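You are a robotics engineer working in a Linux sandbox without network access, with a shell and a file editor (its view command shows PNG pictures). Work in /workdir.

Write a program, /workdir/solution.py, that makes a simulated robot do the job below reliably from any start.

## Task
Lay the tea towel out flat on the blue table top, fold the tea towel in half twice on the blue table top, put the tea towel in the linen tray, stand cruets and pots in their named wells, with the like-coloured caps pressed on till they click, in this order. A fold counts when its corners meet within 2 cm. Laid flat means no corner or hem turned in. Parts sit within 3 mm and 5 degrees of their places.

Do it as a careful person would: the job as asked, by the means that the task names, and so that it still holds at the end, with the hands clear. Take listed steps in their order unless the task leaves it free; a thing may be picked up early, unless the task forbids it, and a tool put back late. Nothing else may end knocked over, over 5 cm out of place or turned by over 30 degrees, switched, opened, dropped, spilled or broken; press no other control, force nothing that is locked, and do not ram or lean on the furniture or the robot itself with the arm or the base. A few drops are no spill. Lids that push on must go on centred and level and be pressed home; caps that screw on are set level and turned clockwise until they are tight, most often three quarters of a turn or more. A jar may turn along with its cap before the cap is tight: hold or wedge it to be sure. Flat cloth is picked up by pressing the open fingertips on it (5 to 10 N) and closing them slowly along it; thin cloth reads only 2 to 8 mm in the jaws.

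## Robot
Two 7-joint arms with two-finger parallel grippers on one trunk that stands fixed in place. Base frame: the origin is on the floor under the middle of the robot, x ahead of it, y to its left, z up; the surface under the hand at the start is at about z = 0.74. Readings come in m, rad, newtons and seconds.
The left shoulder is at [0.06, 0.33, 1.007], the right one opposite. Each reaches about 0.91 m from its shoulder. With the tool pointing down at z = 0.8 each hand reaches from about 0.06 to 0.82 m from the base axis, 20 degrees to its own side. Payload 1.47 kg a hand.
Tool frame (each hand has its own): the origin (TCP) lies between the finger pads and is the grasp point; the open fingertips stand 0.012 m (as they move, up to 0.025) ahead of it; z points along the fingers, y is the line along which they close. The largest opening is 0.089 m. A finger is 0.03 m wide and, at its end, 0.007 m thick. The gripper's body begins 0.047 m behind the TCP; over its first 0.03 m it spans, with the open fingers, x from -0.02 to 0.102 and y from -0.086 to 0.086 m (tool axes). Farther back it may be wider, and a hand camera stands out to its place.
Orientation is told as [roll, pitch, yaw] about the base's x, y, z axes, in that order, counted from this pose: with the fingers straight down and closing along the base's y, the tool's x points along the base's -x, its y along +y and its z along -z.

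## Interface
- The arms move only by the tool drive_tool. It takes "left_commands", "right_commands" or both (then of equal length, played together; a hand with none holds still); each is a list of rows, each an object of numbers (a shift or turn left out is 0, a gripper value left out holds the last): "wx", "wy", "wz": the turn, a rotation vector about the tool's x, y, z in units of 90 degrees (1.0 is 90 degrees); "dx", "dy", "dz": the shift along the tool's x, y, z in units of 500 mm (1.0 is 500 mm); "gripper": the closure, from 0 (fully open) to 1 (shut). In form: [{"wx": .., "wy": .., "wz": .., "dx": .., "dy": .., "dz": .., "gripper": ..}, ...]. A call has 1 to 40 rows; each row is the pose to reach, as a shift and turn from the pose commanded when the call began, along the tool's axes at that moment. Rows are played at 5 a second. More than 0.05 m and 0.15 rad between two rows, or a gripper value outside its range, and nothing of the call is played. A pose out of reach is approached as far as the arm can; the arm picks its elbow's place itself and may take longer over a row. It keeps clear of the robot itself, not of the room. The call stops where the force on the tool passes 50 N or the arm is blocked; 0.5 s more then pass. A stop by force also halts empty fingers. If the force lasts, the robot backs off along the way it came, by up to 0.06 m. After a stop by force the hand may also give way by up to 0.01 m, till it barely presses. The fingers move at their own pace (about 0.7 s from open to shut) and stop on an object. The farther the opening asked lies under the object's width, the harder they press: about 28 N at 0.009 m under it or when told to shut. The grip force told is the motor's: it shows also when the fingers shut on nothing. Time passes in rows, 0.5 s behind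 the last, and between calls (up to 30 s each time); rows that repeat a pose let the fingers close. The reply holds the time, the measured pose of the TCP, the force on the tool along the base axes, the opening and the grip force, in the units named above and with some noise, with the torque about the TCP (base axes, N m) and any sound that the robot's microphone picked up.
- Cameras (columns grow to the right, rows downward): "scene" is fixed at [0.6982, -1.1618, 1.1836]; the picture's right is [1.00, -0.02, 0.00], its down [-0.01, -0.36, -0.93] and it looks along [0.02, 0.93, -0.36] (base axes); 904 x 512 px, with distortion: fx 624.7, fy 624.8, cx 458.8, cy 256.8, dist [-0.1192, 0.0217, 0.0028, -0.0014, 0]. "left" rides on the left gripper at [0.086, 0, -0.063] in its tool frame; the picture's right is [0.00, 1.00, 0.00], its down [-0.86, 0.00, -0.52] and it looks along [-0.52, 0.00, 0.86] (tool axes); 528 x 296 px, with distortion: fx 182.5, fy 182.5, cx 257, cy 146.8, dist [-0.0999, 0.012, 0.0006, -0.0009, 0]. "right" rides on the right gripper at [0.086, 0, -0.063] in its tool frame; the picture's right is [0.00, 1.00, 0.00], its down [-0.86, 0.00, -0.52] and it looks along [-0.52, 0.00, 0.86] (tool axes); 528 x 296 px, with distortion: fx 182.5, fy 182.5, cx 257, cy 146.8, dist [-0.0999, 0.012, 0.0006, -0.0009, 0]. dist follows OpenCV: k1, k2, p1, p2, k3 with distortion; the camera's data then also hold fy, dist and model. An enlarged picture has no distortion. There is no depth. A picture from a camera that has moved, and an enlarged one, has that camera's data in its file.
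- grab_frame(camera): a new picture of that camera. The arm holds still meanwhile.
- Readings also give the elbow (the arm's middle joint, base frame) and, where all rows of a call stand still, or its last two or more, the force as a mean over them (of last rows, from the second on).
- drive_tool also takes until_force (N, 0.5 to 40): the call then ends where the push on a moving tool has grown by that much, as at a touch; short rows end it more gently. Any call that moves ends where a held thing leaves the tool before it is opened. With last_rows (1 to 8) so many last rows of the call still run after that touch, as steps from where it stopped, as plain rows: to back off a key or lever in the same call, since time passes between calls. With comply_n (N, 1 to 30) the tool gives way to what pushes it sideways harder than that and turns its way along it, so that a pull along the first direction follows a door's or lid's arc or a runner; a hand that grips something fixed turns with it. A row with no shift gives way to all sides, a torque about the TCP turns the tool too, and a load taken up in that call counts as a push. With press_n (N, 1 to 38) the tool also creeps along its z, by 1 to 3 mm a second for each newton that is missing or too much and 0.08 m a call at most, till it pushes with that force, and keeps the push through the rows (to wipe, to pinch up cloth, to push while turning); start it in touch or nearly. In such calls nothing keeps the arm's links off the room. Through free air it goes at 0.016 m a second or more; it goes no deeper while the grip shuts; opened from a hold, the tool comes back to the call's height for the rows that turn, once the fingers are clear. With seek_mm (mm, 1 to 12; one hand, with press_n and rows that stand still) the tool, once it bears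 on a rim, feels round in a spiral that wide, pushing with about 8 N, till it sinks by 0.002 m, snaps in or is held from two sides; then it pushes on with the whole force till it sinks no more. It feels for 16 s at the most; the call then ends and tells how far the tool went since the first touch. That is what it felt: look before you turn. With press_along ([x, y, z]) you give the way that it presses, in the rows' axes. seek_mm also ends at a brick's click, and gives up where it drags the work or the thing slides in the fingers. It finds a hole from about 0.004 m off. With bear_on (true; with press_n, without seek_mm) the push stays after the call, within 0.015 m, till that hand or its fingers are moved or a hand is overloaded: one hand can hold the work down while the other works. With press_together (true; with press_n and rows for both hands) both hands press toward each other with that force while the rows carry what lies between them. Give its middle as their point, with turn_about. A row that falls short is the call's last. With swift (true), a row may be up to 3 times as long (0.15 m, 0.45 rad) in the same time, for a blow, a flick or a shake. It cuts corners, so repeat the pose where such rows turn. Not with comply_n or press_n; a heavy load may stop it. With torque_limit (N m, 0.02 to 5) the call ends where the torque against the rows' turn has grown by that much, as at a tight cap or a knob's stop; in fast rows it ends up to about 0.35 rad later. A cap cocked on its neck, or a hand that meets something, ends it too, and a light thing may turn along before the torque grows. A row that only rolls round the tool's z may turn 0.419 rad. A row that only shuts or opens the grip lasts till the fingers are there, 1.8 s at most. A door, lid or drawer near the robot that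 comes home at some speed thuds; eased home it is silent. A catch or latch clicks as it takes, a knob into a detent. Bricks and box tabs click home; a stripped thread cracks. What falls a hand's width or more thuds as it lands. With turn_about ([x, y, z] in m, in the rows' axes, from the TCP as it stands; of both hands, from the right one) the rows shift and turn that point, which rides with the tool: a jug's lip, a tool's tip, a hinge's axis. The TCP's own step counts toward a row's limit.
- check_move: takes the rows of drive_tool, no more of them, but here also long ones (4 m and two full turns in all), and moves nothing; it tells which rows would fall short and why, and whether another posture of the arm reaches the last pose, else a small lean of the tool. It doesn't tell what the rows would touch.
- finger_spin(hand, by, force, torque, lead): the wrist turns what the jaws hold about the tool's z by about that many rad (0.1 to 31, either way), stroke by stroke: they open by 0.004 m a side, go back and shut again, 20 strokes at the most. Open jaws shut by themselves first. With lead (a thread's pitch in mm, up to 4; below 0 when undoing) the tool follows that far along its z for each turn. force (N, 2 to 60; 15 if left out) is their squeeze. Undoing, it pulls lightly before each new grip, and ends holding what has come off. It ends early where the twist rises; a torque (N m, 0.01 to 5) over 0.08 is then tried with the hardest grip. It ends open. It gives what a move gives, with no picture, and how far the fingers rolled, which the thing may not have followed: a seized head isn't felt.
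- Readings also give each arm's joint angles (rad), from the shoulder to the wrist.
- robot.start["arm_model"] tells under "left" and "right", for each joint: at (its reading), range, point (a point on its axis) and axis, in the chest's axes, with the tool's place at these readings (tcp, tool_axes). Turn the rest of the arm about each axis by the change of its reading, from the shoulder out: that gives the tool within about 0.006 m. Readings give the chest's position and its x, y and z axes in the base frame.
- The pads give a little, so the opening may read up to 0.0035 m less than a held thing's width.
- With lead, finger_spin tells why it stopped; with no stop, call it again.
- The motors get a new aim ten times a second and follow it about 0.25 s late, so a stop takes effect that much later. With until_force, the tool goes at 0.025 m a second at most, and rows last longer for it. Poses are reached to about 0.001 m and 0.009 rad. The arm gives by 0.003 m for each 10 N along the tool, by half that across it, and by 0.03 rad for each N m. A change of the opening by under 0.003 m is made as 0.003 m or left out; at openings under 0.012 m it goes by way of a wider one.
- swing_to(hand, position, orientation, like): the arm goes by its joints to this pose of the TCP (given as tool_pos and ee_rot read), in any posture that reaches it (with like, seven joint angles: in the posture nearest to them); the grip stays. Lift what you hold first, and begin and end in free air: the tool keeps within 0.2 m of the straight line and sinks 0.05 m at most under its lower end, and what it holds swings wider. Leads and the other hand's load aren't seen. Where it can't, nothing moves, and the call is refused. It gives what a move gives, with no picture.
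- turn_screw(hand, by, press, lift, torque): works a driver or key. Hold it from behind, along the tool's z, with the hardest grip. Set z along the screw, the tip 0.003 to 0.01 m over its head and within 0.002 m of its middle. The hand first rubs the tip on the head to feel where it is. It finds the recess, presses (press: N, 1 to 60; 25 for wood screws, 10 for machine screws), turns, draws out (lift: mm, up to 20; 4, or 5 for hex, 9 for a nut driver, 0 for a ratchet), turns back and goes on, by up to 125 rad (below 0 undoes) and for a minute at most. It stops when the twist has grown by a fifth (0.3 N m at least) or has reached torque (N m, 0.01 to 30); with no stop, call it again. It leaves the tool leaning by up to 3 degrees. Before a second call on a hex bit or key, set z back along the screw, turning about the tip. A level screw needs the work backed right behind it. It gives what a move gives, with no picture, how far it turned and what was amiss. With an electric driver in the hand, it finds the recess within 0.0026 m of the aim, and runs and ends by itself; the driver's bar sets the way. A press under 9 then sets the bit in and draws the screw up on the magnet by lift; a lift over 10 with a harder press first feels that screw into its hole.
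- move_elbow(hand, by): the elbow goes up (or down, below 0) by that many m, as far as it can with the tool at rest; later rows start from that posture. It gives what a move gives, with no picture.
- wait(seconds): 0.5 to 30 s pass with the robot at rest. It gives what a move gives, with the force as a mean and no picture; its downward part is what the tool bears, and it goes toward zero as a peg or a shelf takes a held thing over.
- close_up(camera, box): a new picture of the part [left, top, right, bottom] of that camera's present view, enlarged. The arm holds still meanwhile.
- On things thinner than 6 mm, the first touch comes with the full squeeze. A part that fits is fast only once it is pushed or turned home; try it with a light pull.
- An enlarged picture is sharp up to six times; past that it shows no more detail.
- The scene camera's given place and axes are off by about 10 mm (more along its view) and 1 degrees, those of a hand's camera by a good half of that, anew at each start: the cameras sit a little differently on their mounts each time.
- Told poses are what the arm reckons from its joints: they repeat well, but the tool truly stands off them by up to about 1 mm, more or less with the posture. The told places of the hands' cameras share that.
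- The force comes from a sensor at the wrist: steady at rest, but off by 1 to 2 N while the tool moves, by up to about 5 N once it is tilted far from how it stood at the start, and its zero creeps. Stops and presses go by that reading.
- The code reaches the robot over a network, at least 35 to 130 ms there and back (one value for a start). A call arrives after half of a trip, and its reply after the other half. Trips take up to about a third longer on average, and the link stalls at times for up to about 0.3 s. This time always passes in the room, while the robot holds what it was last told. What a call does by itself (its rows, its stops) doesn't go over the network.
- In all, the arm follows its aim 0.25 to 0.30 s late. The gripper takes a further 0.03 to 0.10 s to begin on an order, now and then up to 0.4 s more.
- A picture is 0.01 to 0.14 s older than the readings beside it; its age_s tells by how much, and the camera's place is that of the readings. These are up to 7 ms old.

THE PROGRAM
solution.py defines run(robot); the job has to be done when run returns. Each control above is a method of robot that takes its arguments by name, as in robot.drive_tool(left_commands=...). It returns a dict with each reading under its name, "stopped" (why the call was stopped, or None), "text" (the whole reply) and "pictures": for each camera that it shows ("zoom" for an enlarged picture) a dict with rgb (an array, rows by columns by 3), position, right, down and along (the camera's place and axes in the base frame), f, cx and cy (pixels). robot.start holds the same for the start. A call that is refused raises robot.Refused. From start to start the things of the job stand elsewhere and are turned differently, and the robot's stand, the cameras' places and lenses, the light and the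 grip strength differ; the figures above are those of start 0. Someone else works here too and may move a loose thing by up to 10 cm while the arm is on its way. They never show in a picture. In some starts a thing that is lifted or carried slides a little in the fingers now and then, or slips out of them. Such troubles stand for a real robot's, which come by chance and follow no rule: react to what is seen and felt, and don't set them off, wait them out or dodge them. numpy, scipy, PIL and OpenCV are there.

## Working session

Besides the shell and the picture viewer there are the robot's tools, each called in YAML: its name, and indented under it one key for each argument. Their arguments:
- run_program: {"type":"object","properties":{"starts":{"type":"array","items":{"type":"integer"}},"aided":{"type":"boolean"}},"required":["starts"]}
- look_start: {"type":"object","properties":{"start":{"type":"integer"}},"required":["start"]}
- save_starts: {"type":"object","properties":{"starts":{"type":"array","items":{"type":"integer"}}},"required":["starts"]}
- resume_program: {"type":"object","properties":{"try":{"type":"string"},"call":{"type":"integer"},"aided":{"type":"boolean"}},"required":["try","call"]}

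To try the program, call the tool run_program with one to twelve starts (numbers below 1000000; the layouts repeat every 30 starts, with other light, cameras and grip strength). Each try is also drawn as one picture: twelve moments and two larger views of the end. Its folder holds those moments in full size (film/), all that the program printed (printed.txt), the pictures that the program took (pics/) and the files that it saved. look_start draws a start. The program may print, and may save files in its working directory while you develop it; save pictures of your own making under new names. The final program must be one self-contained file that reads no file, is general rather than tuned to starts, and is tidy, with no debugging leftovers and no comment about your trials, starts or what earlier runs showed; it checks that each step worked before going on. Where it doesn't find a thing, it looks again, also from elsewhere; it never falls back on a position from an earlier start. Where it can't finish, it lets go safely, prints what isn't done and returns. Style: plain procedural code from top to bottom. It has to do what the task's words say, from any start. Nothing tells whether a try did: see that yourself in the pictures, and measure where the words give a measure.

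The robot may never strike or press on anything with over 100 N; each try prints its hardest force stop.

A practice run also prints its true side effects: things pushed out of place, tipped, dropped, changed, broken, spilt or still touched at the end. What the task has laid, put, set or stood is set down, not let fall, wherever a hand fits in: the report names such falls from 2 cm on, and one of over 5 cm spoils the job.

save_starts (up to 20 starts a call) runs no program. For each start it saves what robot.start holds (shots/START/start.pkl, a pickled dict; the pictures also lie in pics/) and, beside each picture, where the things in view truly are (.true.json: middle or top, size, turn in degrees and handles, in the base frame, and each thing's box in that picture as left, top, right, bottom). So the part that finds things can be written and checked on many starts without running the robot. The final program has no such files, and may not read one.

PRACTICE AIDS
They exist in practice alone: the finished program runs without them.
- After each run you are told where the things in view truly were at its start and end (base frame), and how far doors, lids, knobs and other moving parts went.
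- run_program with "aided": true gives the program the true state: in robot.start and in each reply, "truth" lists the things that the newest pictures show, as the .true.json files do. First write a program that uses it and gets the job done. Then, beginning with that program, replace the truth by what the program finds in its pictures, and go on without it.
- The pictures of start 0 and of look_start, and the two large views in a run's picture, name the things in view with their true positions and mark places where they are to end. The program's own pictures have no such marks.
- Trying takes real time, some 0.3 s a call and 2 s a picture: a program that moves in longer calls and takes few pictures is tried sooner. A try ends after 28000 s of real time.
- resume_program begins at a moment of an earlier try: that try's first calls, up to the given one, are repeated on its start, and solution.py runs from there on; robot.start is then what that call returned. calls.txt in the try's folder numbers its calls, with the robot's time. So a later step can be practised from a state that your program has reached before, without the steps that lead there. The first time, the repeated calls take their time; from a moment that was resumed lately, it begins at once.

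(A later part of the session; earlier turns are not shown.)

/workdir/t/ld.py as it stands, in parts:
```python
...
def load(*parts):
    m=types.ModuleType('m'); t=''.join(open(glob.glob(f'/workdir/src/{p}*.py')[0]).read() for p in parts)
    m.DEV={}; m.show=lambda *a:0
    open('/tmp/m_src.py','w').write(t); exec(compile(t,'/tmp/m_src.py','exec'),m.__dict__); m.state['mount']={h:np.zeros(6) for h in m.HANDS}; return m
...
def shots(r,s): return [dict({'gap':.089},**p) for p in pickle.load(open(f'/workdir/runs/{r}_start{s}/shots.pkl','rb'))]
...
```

```bash
cd /workdir && cat lgc.sh; ./lgc.sh 023_start7 150 | awk 'NR>20' | cut -c1-150 | head -150
```

```text
#!/bin/bash
# compact log
grep -v '^[0-9]* \(look\|fly\|rise\|rest\)' runs/$1/log.txt | sed -E 's/<[a-z_]+//; s/ t[0-9]+\/[0-9]+//; s/STOP stopped in row [0-9]+ \((.)[a-z]+ hand\): the force on the tool changed by as much as was asked[^C]*/TOUCH\1 /' | cut -c1-${2:-200}
69 bring R[614,-166,831] F[0,0,-1] g35.6/25
70 bring R[576,-246,824] F[0,0,0] g35.6/25
71 lower_till_touch R[578,-246,796] F[0,0,0] g35.6/25 TOUCHr 
72 release R[577,-246,797] F[0,0,0] g45.6/0
73 release R[577,-246,840] F[0,0,0] g45.6/0
PLAN purple cap 10 10.0 15 10.0 -15
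SEEN purple cap [1.5 0.8]
77 pick R[729,-172,798] F[0,0,0] g42.8/0
78 pick R[729,-173,771] F[0,0,0] g42.8/0
79 pick R[729,-172,771] F[1,0,0] g30.8/0
80 set_gap R[729,-172,771] F[1,0,0] g26.8/26
81 bring R[729,-171,861] F[0,0,0] g26.8/26
82 bring R[475,-227,798] F[0,-1,0] g26.8/25
83 lower_till_touch R[475,-224,770] F[1,0,0] g26.8/26 TOUCHr 
84 release R[475,-225,771] F[0,0,0] g36.8/0
85 release R[475,-225,802] F[0,-1,0] g36.8/0
STAGE flatten (0.04, 0.02)
tip [ 0.504 -0.072] [0.514 0.857]
89 pinch R[520,-47,767] F[0,0,2] g50.0/0 C[[313,62,1],[223,86,1],[81,-54,37],[84,-68,18]] o0.22
90 pinch R[521,-46,769] F[0,1,5] g10.4/2 C[[313,62,1],[223,86,1],[79,-58,41],[85,-65,28]] o0.23
91 squeeze R[519,-48,770] F[0,0,1] g4.0/5 C[[313,62,1],[223,86,1],[79,-57,42],[91,-61,32]] o0.23
92 set_gap R[519,-48,770] F[0,0,1] g4.0/5 C[[313,62,1],[223,86,1],[79,-57,42],[91,-61,32]] o0.23
93 take_lowest_corner L[450,280,1175] F[0,0,0] g88.8/0 R[502,-98,1531] F[1,0,0] g3.6/5 C[[47,-111,327],[21,-44,353],[45,-114,788],[57,-126,785]] o0.08
LOW [ 0.041  0.01  -0.002] true [-0.019 -0.02  -0.454]
104 take_lowest_corner L[542,-101,1080] F[-1,0,-1] g88.8/0 C[[51,-119,327],[12,-55,353],[45,-115,789],[57,-127,785]] o0.09
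105 squeeze L[542,-101,1080] F[-2,0,-1] g3.6/2 C[[40,-117,329],[28,-68,350],[45,-115,789],[57,-126,785]] o0.08
106 set_gap L[542,-101,1081] F[-2,0,-1] g2.4/28 C[[38,-119,329],[27,-69,350],[45,-115,789],[57,-126,785]] o0.08
107 take_lowest_corner L[599,218,1214] F[0,-2,0] g2.4/28 R[597,-218,1214] F[0,1,0] g4.0/5 C[[146,197,344],[148,181,359],[142,-232,484],[137,-246,462]]
108 pull_taut L[598,234,1214] F[0,-2,0] g2.4/28 R[597,-234,1215] F[1,1,0] g4.0/5 TOUCHr C[[152,208,348],[153,190,363],[145,-258,466],[139,-255,440]] o
span 0.46641782998474574
109 take_opposite_corners L[500,102,1531] F[-1,0,-1] g2.4/28 R[519,-120,1218] F[0,0,0] g4.0/5 C[[98,104,709],[44,80,699],[66,-144,468],[58,-142,443]] 
110 set_gap R[519,-120,1218] F[1,0,0] g88.8/0 C[[86,109,708],[47,73,698],[77,23,352],[62,7,356]] o0.08
111 take_lowest_corner L[501,101,1531] F[0,0,-1] g2.4/28 R[449,-281,1175] F[0,0,0] g88.8/0 C[[93,111,709],[53,80,699],[51,69,344],[56,44,349]] o0.08
116 find_lowest_corner L[502,100,1479] F[0,0,0] g2.4/28 C[[82,114,650],[45,86,646],[5,67,294],[11,44,298]] o0.09
LOW [ 0.006  0.004 -0.01 ] true [-0.064 -0.022 -0.486]
123 take_lowest_corner R[462,72,1040] F[-2,3,0] g88.8/0 C[[81,115,651],[45,85,646],[5,69,294],[8,47,297]] o0.09
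124 squeeze R[463,72,1041] F[-2,3,0] g3.6/0 C[[81,115,651],[45,85,645],[11,68,294],[13,44,298]] o0.09
125 set_gap R[463,72,1041] F[-2,3,0] g2.4/27 C[[80,115,651],[44,84,645],[11,68,294],[12,44,298]] o0.09
126 take_lowest_corner L[597,211,1214] F[0,0,0] g2.4/28 R[596,-211,1213] F[0,0,0] g2.4/28 C[[159,211,347],[136,201,362],[144,-217,475],[141,-214,500]]
127 pull_taut L[597,246,1214] F[0,-2,0] g2.4/28 R[596,-246,1213] F[1,1,0] g2.4/28 TOUCHl C[[158,205,357],[155,200,363],[144,-252,475],[139,-243,501]] 
span 0.4894885551568803
128 take_opposite_corners L[521,130,1203] F[0,0,0] g2.4/28 R[500,-101,1532] F[1,0,0] g2.4/27 C[[62,55,389],[60,51,389],[48,-108,791],[26,-111,805]] o0
129 set_gap L[521,130,1202] F[0,0,0] g88.8/0 C[[40,-146,352],[-41,-99,368],[48,-108,790],[27,-112,804]] o0.08
130 take_lowest_corner L[450,280,1175] F[0,0,0] g88.8/0 R[500,-100,1530] F[0,0,0] g2.4/28 C[[-34,-93,350],[-24,-68,365],[48,-106,789],[27,-111,803]] o
LOW [ 0.087  0.026 -0.025] true [-0.117  0.    -0.427]
141 take_lowest_corner L[489,-63,1084] F[-2,0,-1] g88.8/0 C[[-49,-90,352],[-39,-66,367],[47,-106,790],[27,-110,804]] o0.06
142 squeeze L[489,-63,1083] F[-2,0,-1] g4.4/0 C[[-47,-89,352],[-30,-69,366],[47,-106,790],[27,-110,804]] o0.07
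143 set_gap L[489,-63,1083] F[-1,0,-1] g2.4/28 C[[-47,-89,352],[-31,-70,366],[47,-106,790],[27,-110,804]] o0.07
144 take_lowest_corner L[599,216,1214] F[0,0,0] g2.4/28 R[599,-216,1216] F[1,0,0] g2.4/28 C[[143,207,320],[129,202,331],[147,-222,477],[143,-214,504]]
145 pull_taut L[599,248,1214] F[0,-1,0] g2.4/28 R[599,-248,1216] F[0,1,0] g2.4/28 TOUCHl C[[156,195,334],[151,183,339],[147,-254,477],[141,-246,504]] 
span 0.49457949473520324
146 take_opposite_corners L[500,101,1531] F[0,0,-1] g2.4/28 R[520,-132,1199] F[0,0,0] g2.4/28 C[[98,77,669],[35,72,668],[68,-138,460],[69,-131,486]] o
147 set_gap R[520,-133,1198] F[0,0,0] g88.8/0 C[[93,58,667],[64,62,665],[25,79,339],[69,18,343]] o0.09
148 take_lowest_corner L[500,100,1531] F[-1,0,-1] g2.4/28 R[450,-281,1176] F[0,0,0] g88.8/0 C[[94,71,667],[47,98,670],[21,126,340],[79,99,342]] o0.09
LOW [ 0.019 -0.031 -0.014] true [-0.045  0.013 -0.442]
159 take_lowest_corner R[495,72,1080] F[-2,3,0] g88.8/0 C[[93,70,667],[47,95,670],[20,104,338],[79,84,342]] o0.08
160 squeeze R[494,73,1080] F[-2,2,0] g3.6/0 C[[95,71,668],[45,95,670],[12,112,340],[41,99,341]] o0.08
161 set_gap R[494,73,1080] F[-2,2,0] g1.6/28 C[[94,70,667],[44,96,670],[7,113,340],[42,99,341]] o0.08
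162 take_lowest_corner L[596,218,1214] F[0,0,0] g2.4/28 R[597,-218,1215] F[0,0,0] g1.2/28 C[[147,206,321],[148,203,328],[162,-123,149],[149,-213,449]]
163 pull_taut L[595,259,1215] F[0,-2,0] g2.4/27 R[597,-259,1215] F[1,1,0] g1.2/28 TOUCHl C[[165,202,339],[129,257,332],[130,-104,185],[149,-254,450]] 
span 0.5154201653141208
164 take_short_side L[750,247,874] F[0,-1,0] g2.4/28 R[751,-246,875] F[0,0,0] g1.2/28 C[[267,210,1],[286,249,1],[68,-120,1],[300,-242,110]] o0.50
165 take_short_side L[749,121,804] F[0,0,0] g2.4/28 C[[281,182,1],[302,204,28],[62,-131,1],[301,-243,110]] o0.58
166 set_gap L[748,121,804] F[0,0,0] g50.0/0 C[[281,183,1],[302,206,28],[62,-131,1],[301,-243,110]] o0.58
tip [ 0.517 -0.132] [0.932 0.361]
170 pinch L[536,-125,767] F[0,0,0] g40.0/0 C[[281,183,1],[301,206,28],[62,-131,1],[300,-243,110]] o0.58
171 pinch L[537,-126,766] F[0,0,5] g9.6/1 C[[282,182,1],[301,203,27],[77,-126,0],[300,-243,110]] o0.58
172 squeeze L[536,-126,767] F[0,-1,2] g4.0/1 C[[281,181,1],[301,202,27],[79,-124,1],[300,-243,110]] o0.58
173 set_gap L[536,-126,767] F[0,0,1] g1.6/28 C[[281,180,1],[301,201,27],[81,-123,1],[300,-243,110]] o0.58
174 take_short_side L[544,115,1282] F[0,0,0] g1.6/28 R[545,-114,1284] F[1,0,0] g1.2/28 C[[46,-111,68],[107,170,67],[98,103,514],[97,-110,520]] o0.09
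175 pull_taut L[544,135,1281] F[0,-2,0] g1.6/28 R[545,-133,1284] F[1,1,0] g1.2/28 TOUCHr C[[58,-108,64],[141,174,65],[96,123,514],[96,-129,519]] o0.06
span 0.2606448174827983
176 lay_away L[367,126,1145] F[0,-1,0] g1.6/28 R[367,-128,1145] F[0,0,0] g1.2/28 C[[-71,-145,-74],[-59,153,-81],[-88,118,374],[-89,-128,380]] o0.09
178 lay_away L[892,136,767] F[0,0,1] g1.6/28 R[894,-130,771] F[0,0,5] g1.2/28 C[[33,-126,2],[39,190,3],[458,126,8],[459,-124,14]] o0.92
179 set_gap L[893,136,770] F[0,-1,4] g49.6/0 R[894,-130,771] F[1,-1,1] g49.6/0 C[[42,-126,2],[40,189,3],[509,191,10],[457,-104,3]] o0.97
LOOK flat [[42, -126], [40, 189], [507, 192], [489, -117]] 0.98
STAGE fold1 1
185 pinch L[505,160,767] F[0,0,0] g41.6/0 R[507,-98,767] F[0,0,0] g41.6/0 C[[42,-126,1],[40,189,2],[507,192,10],[489,-117,15]] o0.98
186 pinch L[506,146,766] F[0,1,6] g9.2/0 R[508,-84,767] F[0,-2,5] g10.0/0 C[[43,-95,0],[42,158,0],[507,192,10],[489,-117,15]] o0.94
187 squeeze L[505,145,768] F[0,-3,0] g3.6/2 R[507,-83,768] F[0,2,0] g3.2/3 C[[42,-99,1],[40,161,1],[506,192,10],[489,-117,15]] o0.94
188 set_gap L[505,145,768] F[0,-3,0] g2.4/28 R[506,-83,768] F[0,3,0] g3.2/3 C[[42,-98,1],[40,160,1],[506,192,10],[489,-117,15]] o0.94
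189 fold_lengthwise L[567,144,895] F[0,-3,0] g2.4/28 R[567,-82,894] F[0,2,0] g2.4/28 C[[103,-92,116],[103,153,116],[266,189,10],[244,-118,15]] o0.46
192 fold_lengthwise L[702,149,777] F[-1,-3,0] g2.4/28 R[686,-78,778] F[0,2,1] g2.4/28 C[[215,-74,2],[238,164,10],[278,189,1],[247,-117,16]] o0.44
194 set_gap L[702,151,777] F[0,0,0] g49.6/0 R[686,-78,778] F[0,0,0] g50.4/0 C[[214,-92,6],[233,180,5],[276,189,7],[247,-118,15]] o0.44
MISS1 [array([-43.,  -9.]), array([-46.,  18.])]
LOOK half [[200, -100], [233, 180], [276, 189], [246, -118]] 0.44
STAGE fold2 1
201 pinch R[453,-58,772] F[1,-1,1] g45.2/0 C[[200,-100,4],[233,180,5],[276,189,7],[246,-118,14]] o0.44
202 pinch R[456,-59,769] F[1,-2,6] g10.8/0 C[[200,-100,4],[233,180,5],[276,189,7],[246,-118,14]] o0.44
203 squeeze R[455,-59,771] F[1,-1,0] g3.2/0 C[[200,-100,4],[233,180,5],[276,189,7],[246,-118,14]] o0.44
204 set_gap R[455,-59,771] F[1,-1,0] g0.0/22 C[[200,-100,4],[233,180,5],[276,189,7],[246,-118,14]] o0.44
TROUBLE a side corner was missed
```

```bash
cd /workdir && for d in runs/023_start*; do echo $d; grep -E '^(STAGE|span|LOOK|TROUBLE|BAY)' $d/log.txt | cut -c1-110 | tr '\n' ';' ; echo; grep -oE ' t[0-9]+/[0-9]+' $d/log.txt | tail -1; done; grep -oE '^[0-9]+ [a-z_<]+ t[0-9]+/[0-9]+' runs/023_start7/log.txt | awk 'NR%6==0' | tr '\n' ';'
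```

```text
runs/023_start1
BAY (array([0.407, 0.1  ]), 0);STAGE flatten (0.04, 0.02);span 0.46524381279002286;span 0.5425718517681608;span 0.20840696454620325;LOOK flat [[73, 101], [204, -11], [404, -126], [463, 113]] 0.36;STAGE fold1 1;TROUBLE the left hand did not get where it was sent;
 t183/1152
runs/023_start10
BAY (array([ 0.404, -0.06 ]), 0);STAGE flatten (0.04, 0.02);span 0.5067544051417127;span 0.5628825450080027;span 0.2354003741538841;LOOK flat [[77, 210], [31, -85], [492, -96], [463, 153]] 0.87;STAGE fold1 2;LOOK half [[128, 186], [202, -110], [258, -95], [170, 190]] 0.43;STAGE fold2 2;TROUBLE a side corner was missed;
 t292/1489
runs/023_start11
BAY (array([ 0.404, -0.01 ]), 0);STAGE flatten (0.032, 0.014);span 0.4777551867604767;span 0.4845844206084593;span 0.4846581156793388;span 0.5096782733218496;TROUBLE the towel's opposite corners were not found;
 t256/1548
runs/023_start12
BAY (array([ 0.362, -0.17 ]), 0);STAGE flatten (0.05, 0.028);span 0.4399775202196207;span 0.5797806297881327;TROUBLE the left hand did not get where it was sent;
 t237/1072
runs/023_start2
BAY (array([0.356, 0.   ]), 0);STAGE flatten (0.032, 0.014);span 0.5356270497111432;span 0.23965782645760708;LOOK flat [[488, 141], [454, -135], [43, -152], [72, -14]] 0.7;STAGE fold1 1;TROUBLE the left hand did not get where it was sent;
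 t187/869
runs/023_start3
BAY (array([ 0.404, -0.02 ]), 0);STAGE flatten (0.05, 0.028);span 0.5491238905525967;span 0.22099673261144015;LOOK flat [[450, 134], [460, -137], [104, -24], [92, 129]] 0.62;STAGE fold1 2;LOOK half [[145, 159], [169, -116], [41, -16], [96, 96]] 0.28;STAGE fold2 2;TROUBLE a side corner was missed;
 t270/1174
runs/023_start4
BAY (array([0.362, 0.   ]), 0);STAGE flatten (0.04, 0.02);span 0.5588752243943196;TROUBLE the right hand did not get where it was sent;
 t146/849
runs/023_start5
BAY (array([ 0.31, -0.05]), 0);STAGE flatten (0.032, 0.014);span 0.5225014386693289;span 0.22081998029152117;LOOK flat [[443, 161], [457, -121], [46, -137], [84, 174]] 0.8;STAGE fold1 2;LOOK half [[257, 182], [276, -119], [228, -125], [219, 188]] 0.37;STAGE fold2 1;TROUBLE a side corner was missed;
 t292/1271
runs/023_start6
BAY (array([0.31, 0.06]), 0);STAGE flatten (0.05, 0.028);span 0.49155036406503555;span 0.5453498151896494;span 0.1979343972078469;LOOK flat [[119, 67], [114, 79], [510, -129], [448, 117]] 0.56;STAGE fold1 1;TROUBLE the left hand did not get where it was sent;
 t235/1230
runs/023_start7
BAY (array([0.452, 0.   ]), 0);STAGE flatten (0.04, 0.02);span 0.46641782998474574;span 0.4894885551568803;span 0.49457949473520324;span 0.5154201653141208;span 0.2606448174827983;LOOK flat [[42, -126], [40, 189], [507, 192], [489, -117]] 0.98;STAGE fold1 1;LOOK half [[200, -100], [233, 180], [276, 189], [246, -118]] 0.44;STAGE fold2 1;TROUBLE a side corner was missed;
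 t353/1883
runs/023_start8
BAY (array([0.322, 0.08 ]), 4);STAGE flatten (0.032, 0.014);span 0.48077560043872275;span 0.5251952398570056;TROUBLE stopped in row 10 (left hand): the held thing left the tool; the commanded pose is now the measured on;
 t242/1139
runs/023_start9
BAY (array([ 0.407, -0.1  ]), 0);STAGE flatten (0.05, 0.028);span 0.5014474835402721;span 0.5701078694881841;TROUBLE the left hand did not get where it was sent;
 t224/904
16 fly<calibrate t22/52;40 fly<calibrate t42/106;51 fly<pick t61/143;58 bring<move_on_table t70/161;65 pick<bring t81/183;71 lower_till_touch<move_on_table t93/208;78 pick<bring t103/225;84 release<move_on_table t116/253;91 squeeze<pinch t130/325;100 look<find_lowest_corner t151/486;108 pull_taut<take_lowest_corner t165/620;116 find_lowest_corner<take_lowest_corner t178/739;125 set_gap<take_lowest_corner t189/819;131 look<find_lowest_corner t204/977;142 squeeze<take_lowest_corner t223/1116;148 take_lowest_corner<take_opposite_corners t235/1262;159 take_lowest_corner<take_opposite_corners t248/1362;165 take_short_side t264/1475;172 squeeze<pinch t280/1572;179 set_gap<let_go t298/1699;186 pinch<fold_lengthwise t314/1747;195 rise<let_go t331/1847;202 pinch<fold_crosswise t350/1876;
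```

```bash
cd /workdir && python3 - <<'E'
import pickle,glob,numpy as np,cv2
ims=[]
for f in sorted(glob.glob('runs/023_start*/shots.pkl')):
    S=pickle.load(open(f,'rb')) or []
    for s in S:
        if s.get('tag')=='flat':
            im=cv2.resize(s['rgb'][...,::-1],(480,int(480*s['rgb'].shape[0]/s['rgb'].shape[1])))
            im=cv2.copyMakeBorder(im,0,max(0,400-im.shape[0]),0,0,0)[:400].copy()
            cv2.putText(im,f.split('/')[1],(5,20),0,0.6,(0,255,255),2); ims.append(im)
while len(ims)%4: ims.append(np.zeros_like(ims[0]))
cv2.imwrite('v.png',np.vstack([np.hstack(ims[i:i+4]) for i in range(0,len(ims),4)]))
E
```

```text
(no output)
```

View /workdir/v.png

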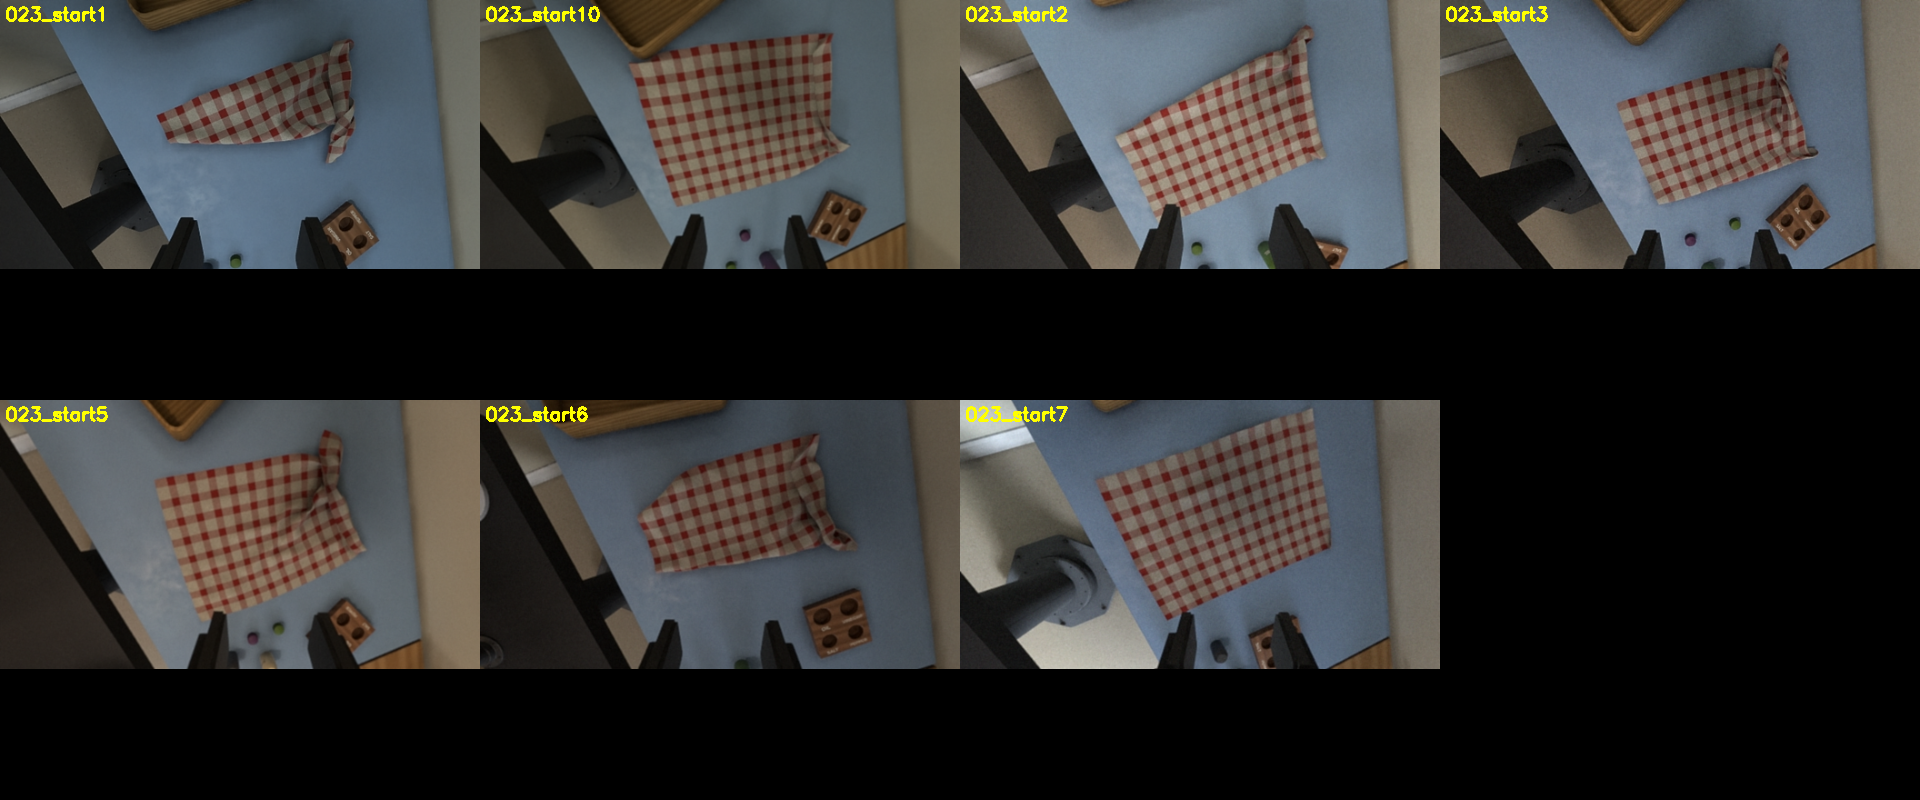

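```bash
cd /workdir && python3 - <<'E'
import glob,re,numpy as np,cv2
ims=[]
for d in sorted(glob.glob('runs/023_start*')):
    L=open(d+'/log.txt').read().split('\n')
    n=[int(l.split()[0]) for l in L if re.match(r'\d+ take_short_side',l)]
    if not n: continue
    fs=[f for f in sorted(glob.glob(d+'/o*.png')) if int(f[-7:-4])>n[0]]
    if not fs: continue
    im=cv2.resize(cv2.imread(fs[0]),(400,400)); cv2.putText(im,d[5:],(5,20),0,0.6,(0,255,255),2); ims.append(im)
while len(ims)%4: ims.append(np.zeros_like(ims[0]))
cv2.imwrite('v.png',np.vstack([np.hstack(ims[i:i+4]) for i in range(0,len(ims),4)]))
E
for s in 4 9 12 8; do ./lgc.sh 023_start$s 260 | tail -4; done
```

```text
81 squeeze R[575,128,766] F[0,0,2] g2.8/6 C[[299,284,146],[195,88,1],[315,-120,62],[156,-79,6]] o0.33
82 set_gap R[575,128,766] F[0,0,2] g2.8/6 C[[299,284,146],[195,88,1],[315,-120,61],[156,-79,6]] o0.33
83 take_short_side L[456,103,1285] F[4,-16,1] g2.0/28 R[453,-100,1286] F[-4,16,-2] g4.3/28 C[[105,105,559],[68,-82,503],[101,-112,78],[78,173,144]] o0.07
TROUBLE the right hand did not get where it was sent
144 set_gap L[704,21,805] F[0,0,-1] g49.7/0 C[[246,46,33],[149,97,1],[301,-289,123],[168,-140,7]] o0.39
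tip [ 0.579 -0.244] [0.985 0.171]
148 pinch L[553,-165,914] F[0,0,-1] g49.7/0 !!left hand out of reach,approached as far as the arm can: row 11 (row 11: the arm is stretched; short by 0.007 m and 0.07 rad) C[[246,46,33],[149,97,1],[301,-289,123],[168,-140,7]] o0.39
TROUBLE the left hand did not get where it was sent
141 set_gap L[660,-48,805] F[0,0,-1] g50.4/0 C[[275,112,64],[167,93,3],[300,-287,145],[142,-151,3]] o0.44
tip [ 0.508 -0.323] [0.966 0.259]
145 pinch L[488,-223,931] F[0,0,0] g50.4/0 !!left hand out of reach,approached as far as the arm can: row 10 (row 10: the arm is stretched; short by 0.01 m and 0.122 rad) C[[253,84,12],[167,93,3],[300,-287,145],[142,-151,3]] o0.44
TROUBLE the left hand did not get where it was sent
147 squeeze L[545,-69,766] F[1,0,2] g2.7/5 C[[262,166,1],[162,95,1],[293,-295,103],[208,-165,0]] o0.36
148 set_gap L[545,-69,766] F[1,0,2] g2.7/6 C[[262,166,1],[162,95,1],[293,-295,103],[207,-165,0]] o0.36
149 take_short_side L[437,121,1051] F[0,0,0] g0.8/0 R[563,-74,1052] F[0,0,0] g2.3/23 STOP stopped in row 10 (left hand): the held thing left the tool; the commanded pose is now the C[[259,71,1],[149,-13,1],[262,-201,280],[178,-161,117]] o0.19
TROUBLE stopped in row 10 (left hand): the held thing left the tool; the commanded pose is now the measured one
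```

View /workdir/v.png

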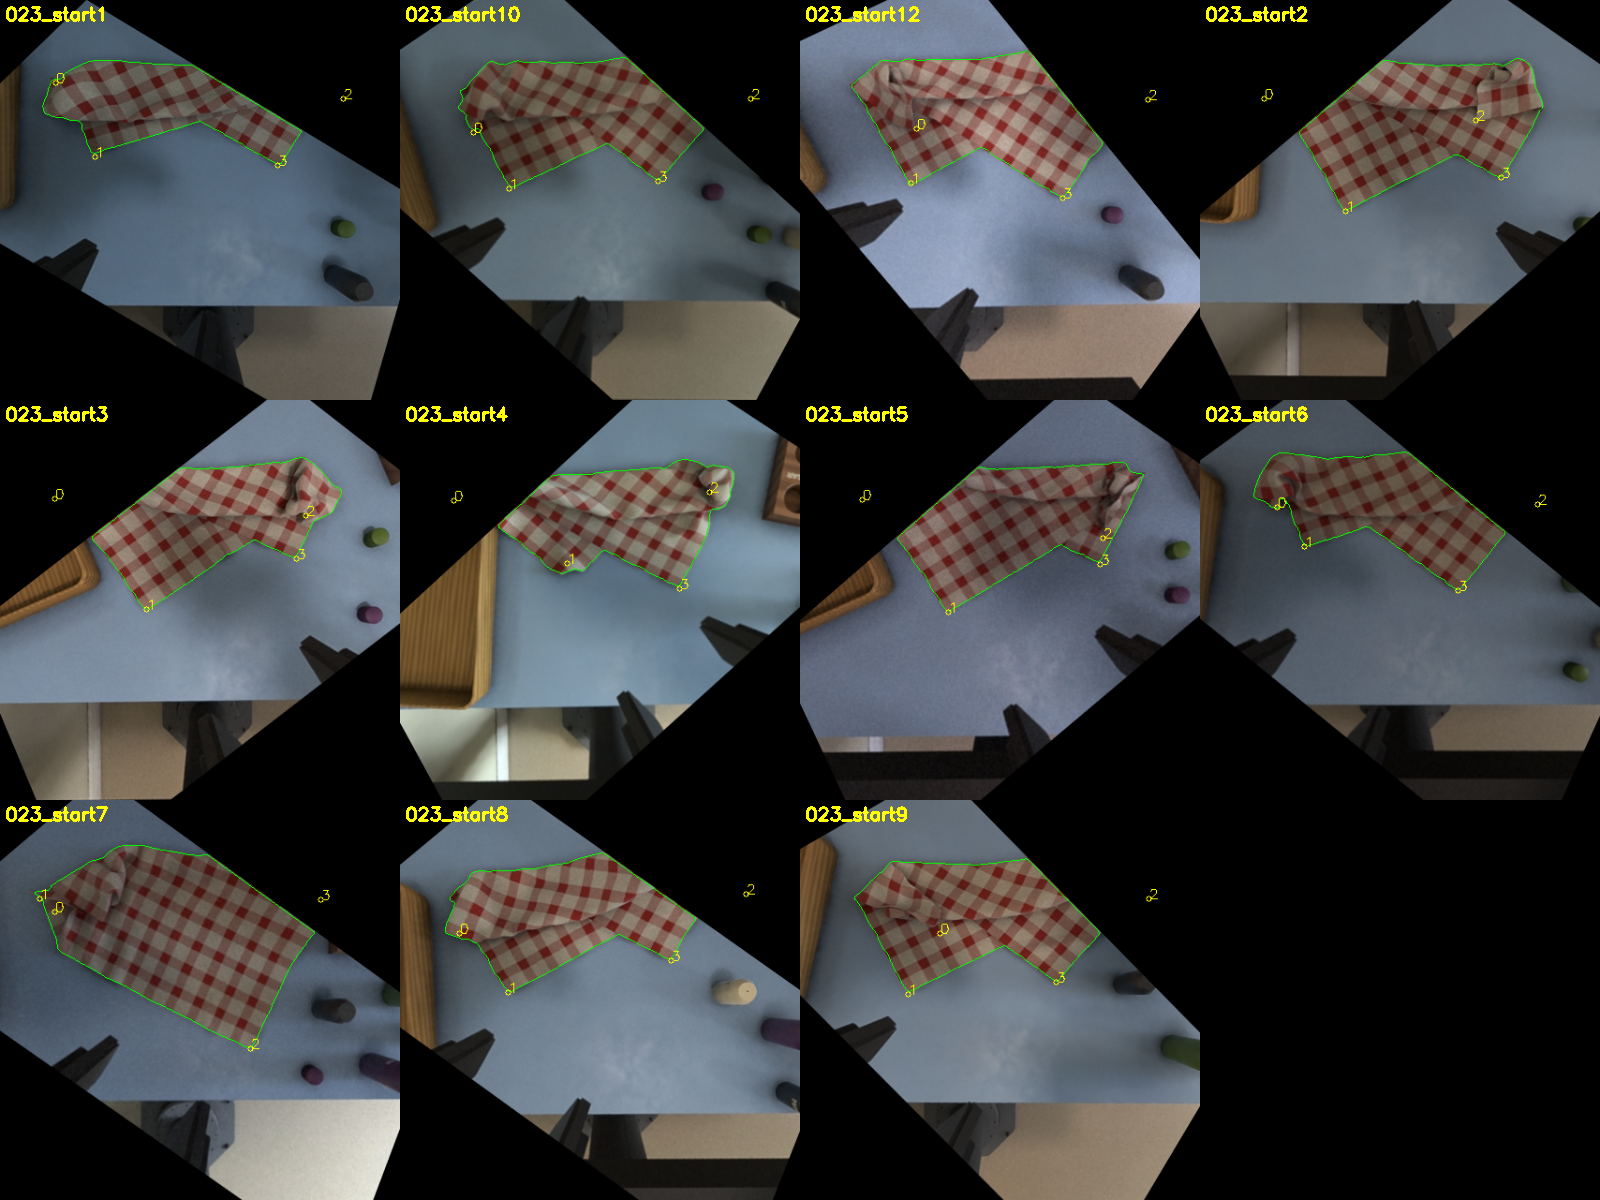

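```bash
cd /workdir && python3 - <<'E'
import glob,re,numpy as np,cv2
from scipy import ndimage
ims=[]
def unit(v): return v/np.linalg.norm(v)
for d in sorted(glob.glob('runs/023_start*')):
    f=sorted(glob.glob(d+'/o*.png'))[0]
    im=cv2.imread(f); g=(im==[0,255,0]).all(axis=2)|(im==[0,255,255]).all(axis=2)*0
    m=ndimage.binary_fill_holes(cv2.morphologyEx((g>0).astype(np.uint8),cv2.MORPH_CLOSE,np.ones((1,1)))|(im[...,0]==0)&(im[...,1]==255))
    c=max(cv2.findContours(m.astype(np.uint8),cv2.RETR_EXTERNAL,cv2.CHAIN_APPROX_NONE)[0],key=len)[:,0].astype(float)
    o=c*0.0015; res=[]
    for a in range(0,360,15):
        i=int(np.argmax(o@[np.cos(np.radians(a)),np.sin(np.radians(a))])); arms=[]
        for w in (1,-1):
            walk=np.roll(o,-i,axis=0)[::w]; arms.append(unit(walk[np.argmax(np.linalg.norm(walk-o[i],axis=1)>0.055)]-o[i]))
        res.append((np.degrees(np.arccos(arms[0]@arms[1])),i))
    res.sort(); cv2.circle(im,tuple(c[res[0][1]].astype(int)),9,(255,0,255),2)
    x,y=c.mean(axis=0).astype(int); im=im[y-130:y+130,x-130:x+130]
    im=cv2.resize(im,(330,330)); cv2.putText(im,d[5:]+' %d'%res[0][0],(5,20),0,0.6,(0,255,255),2); ims.append(im)
cv2.imwrite('v.png',np.vstack([np.hstack(ims[i:i+4]) for i in range(0,len(ims),4)]))
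E
```

```text
(no output)
```

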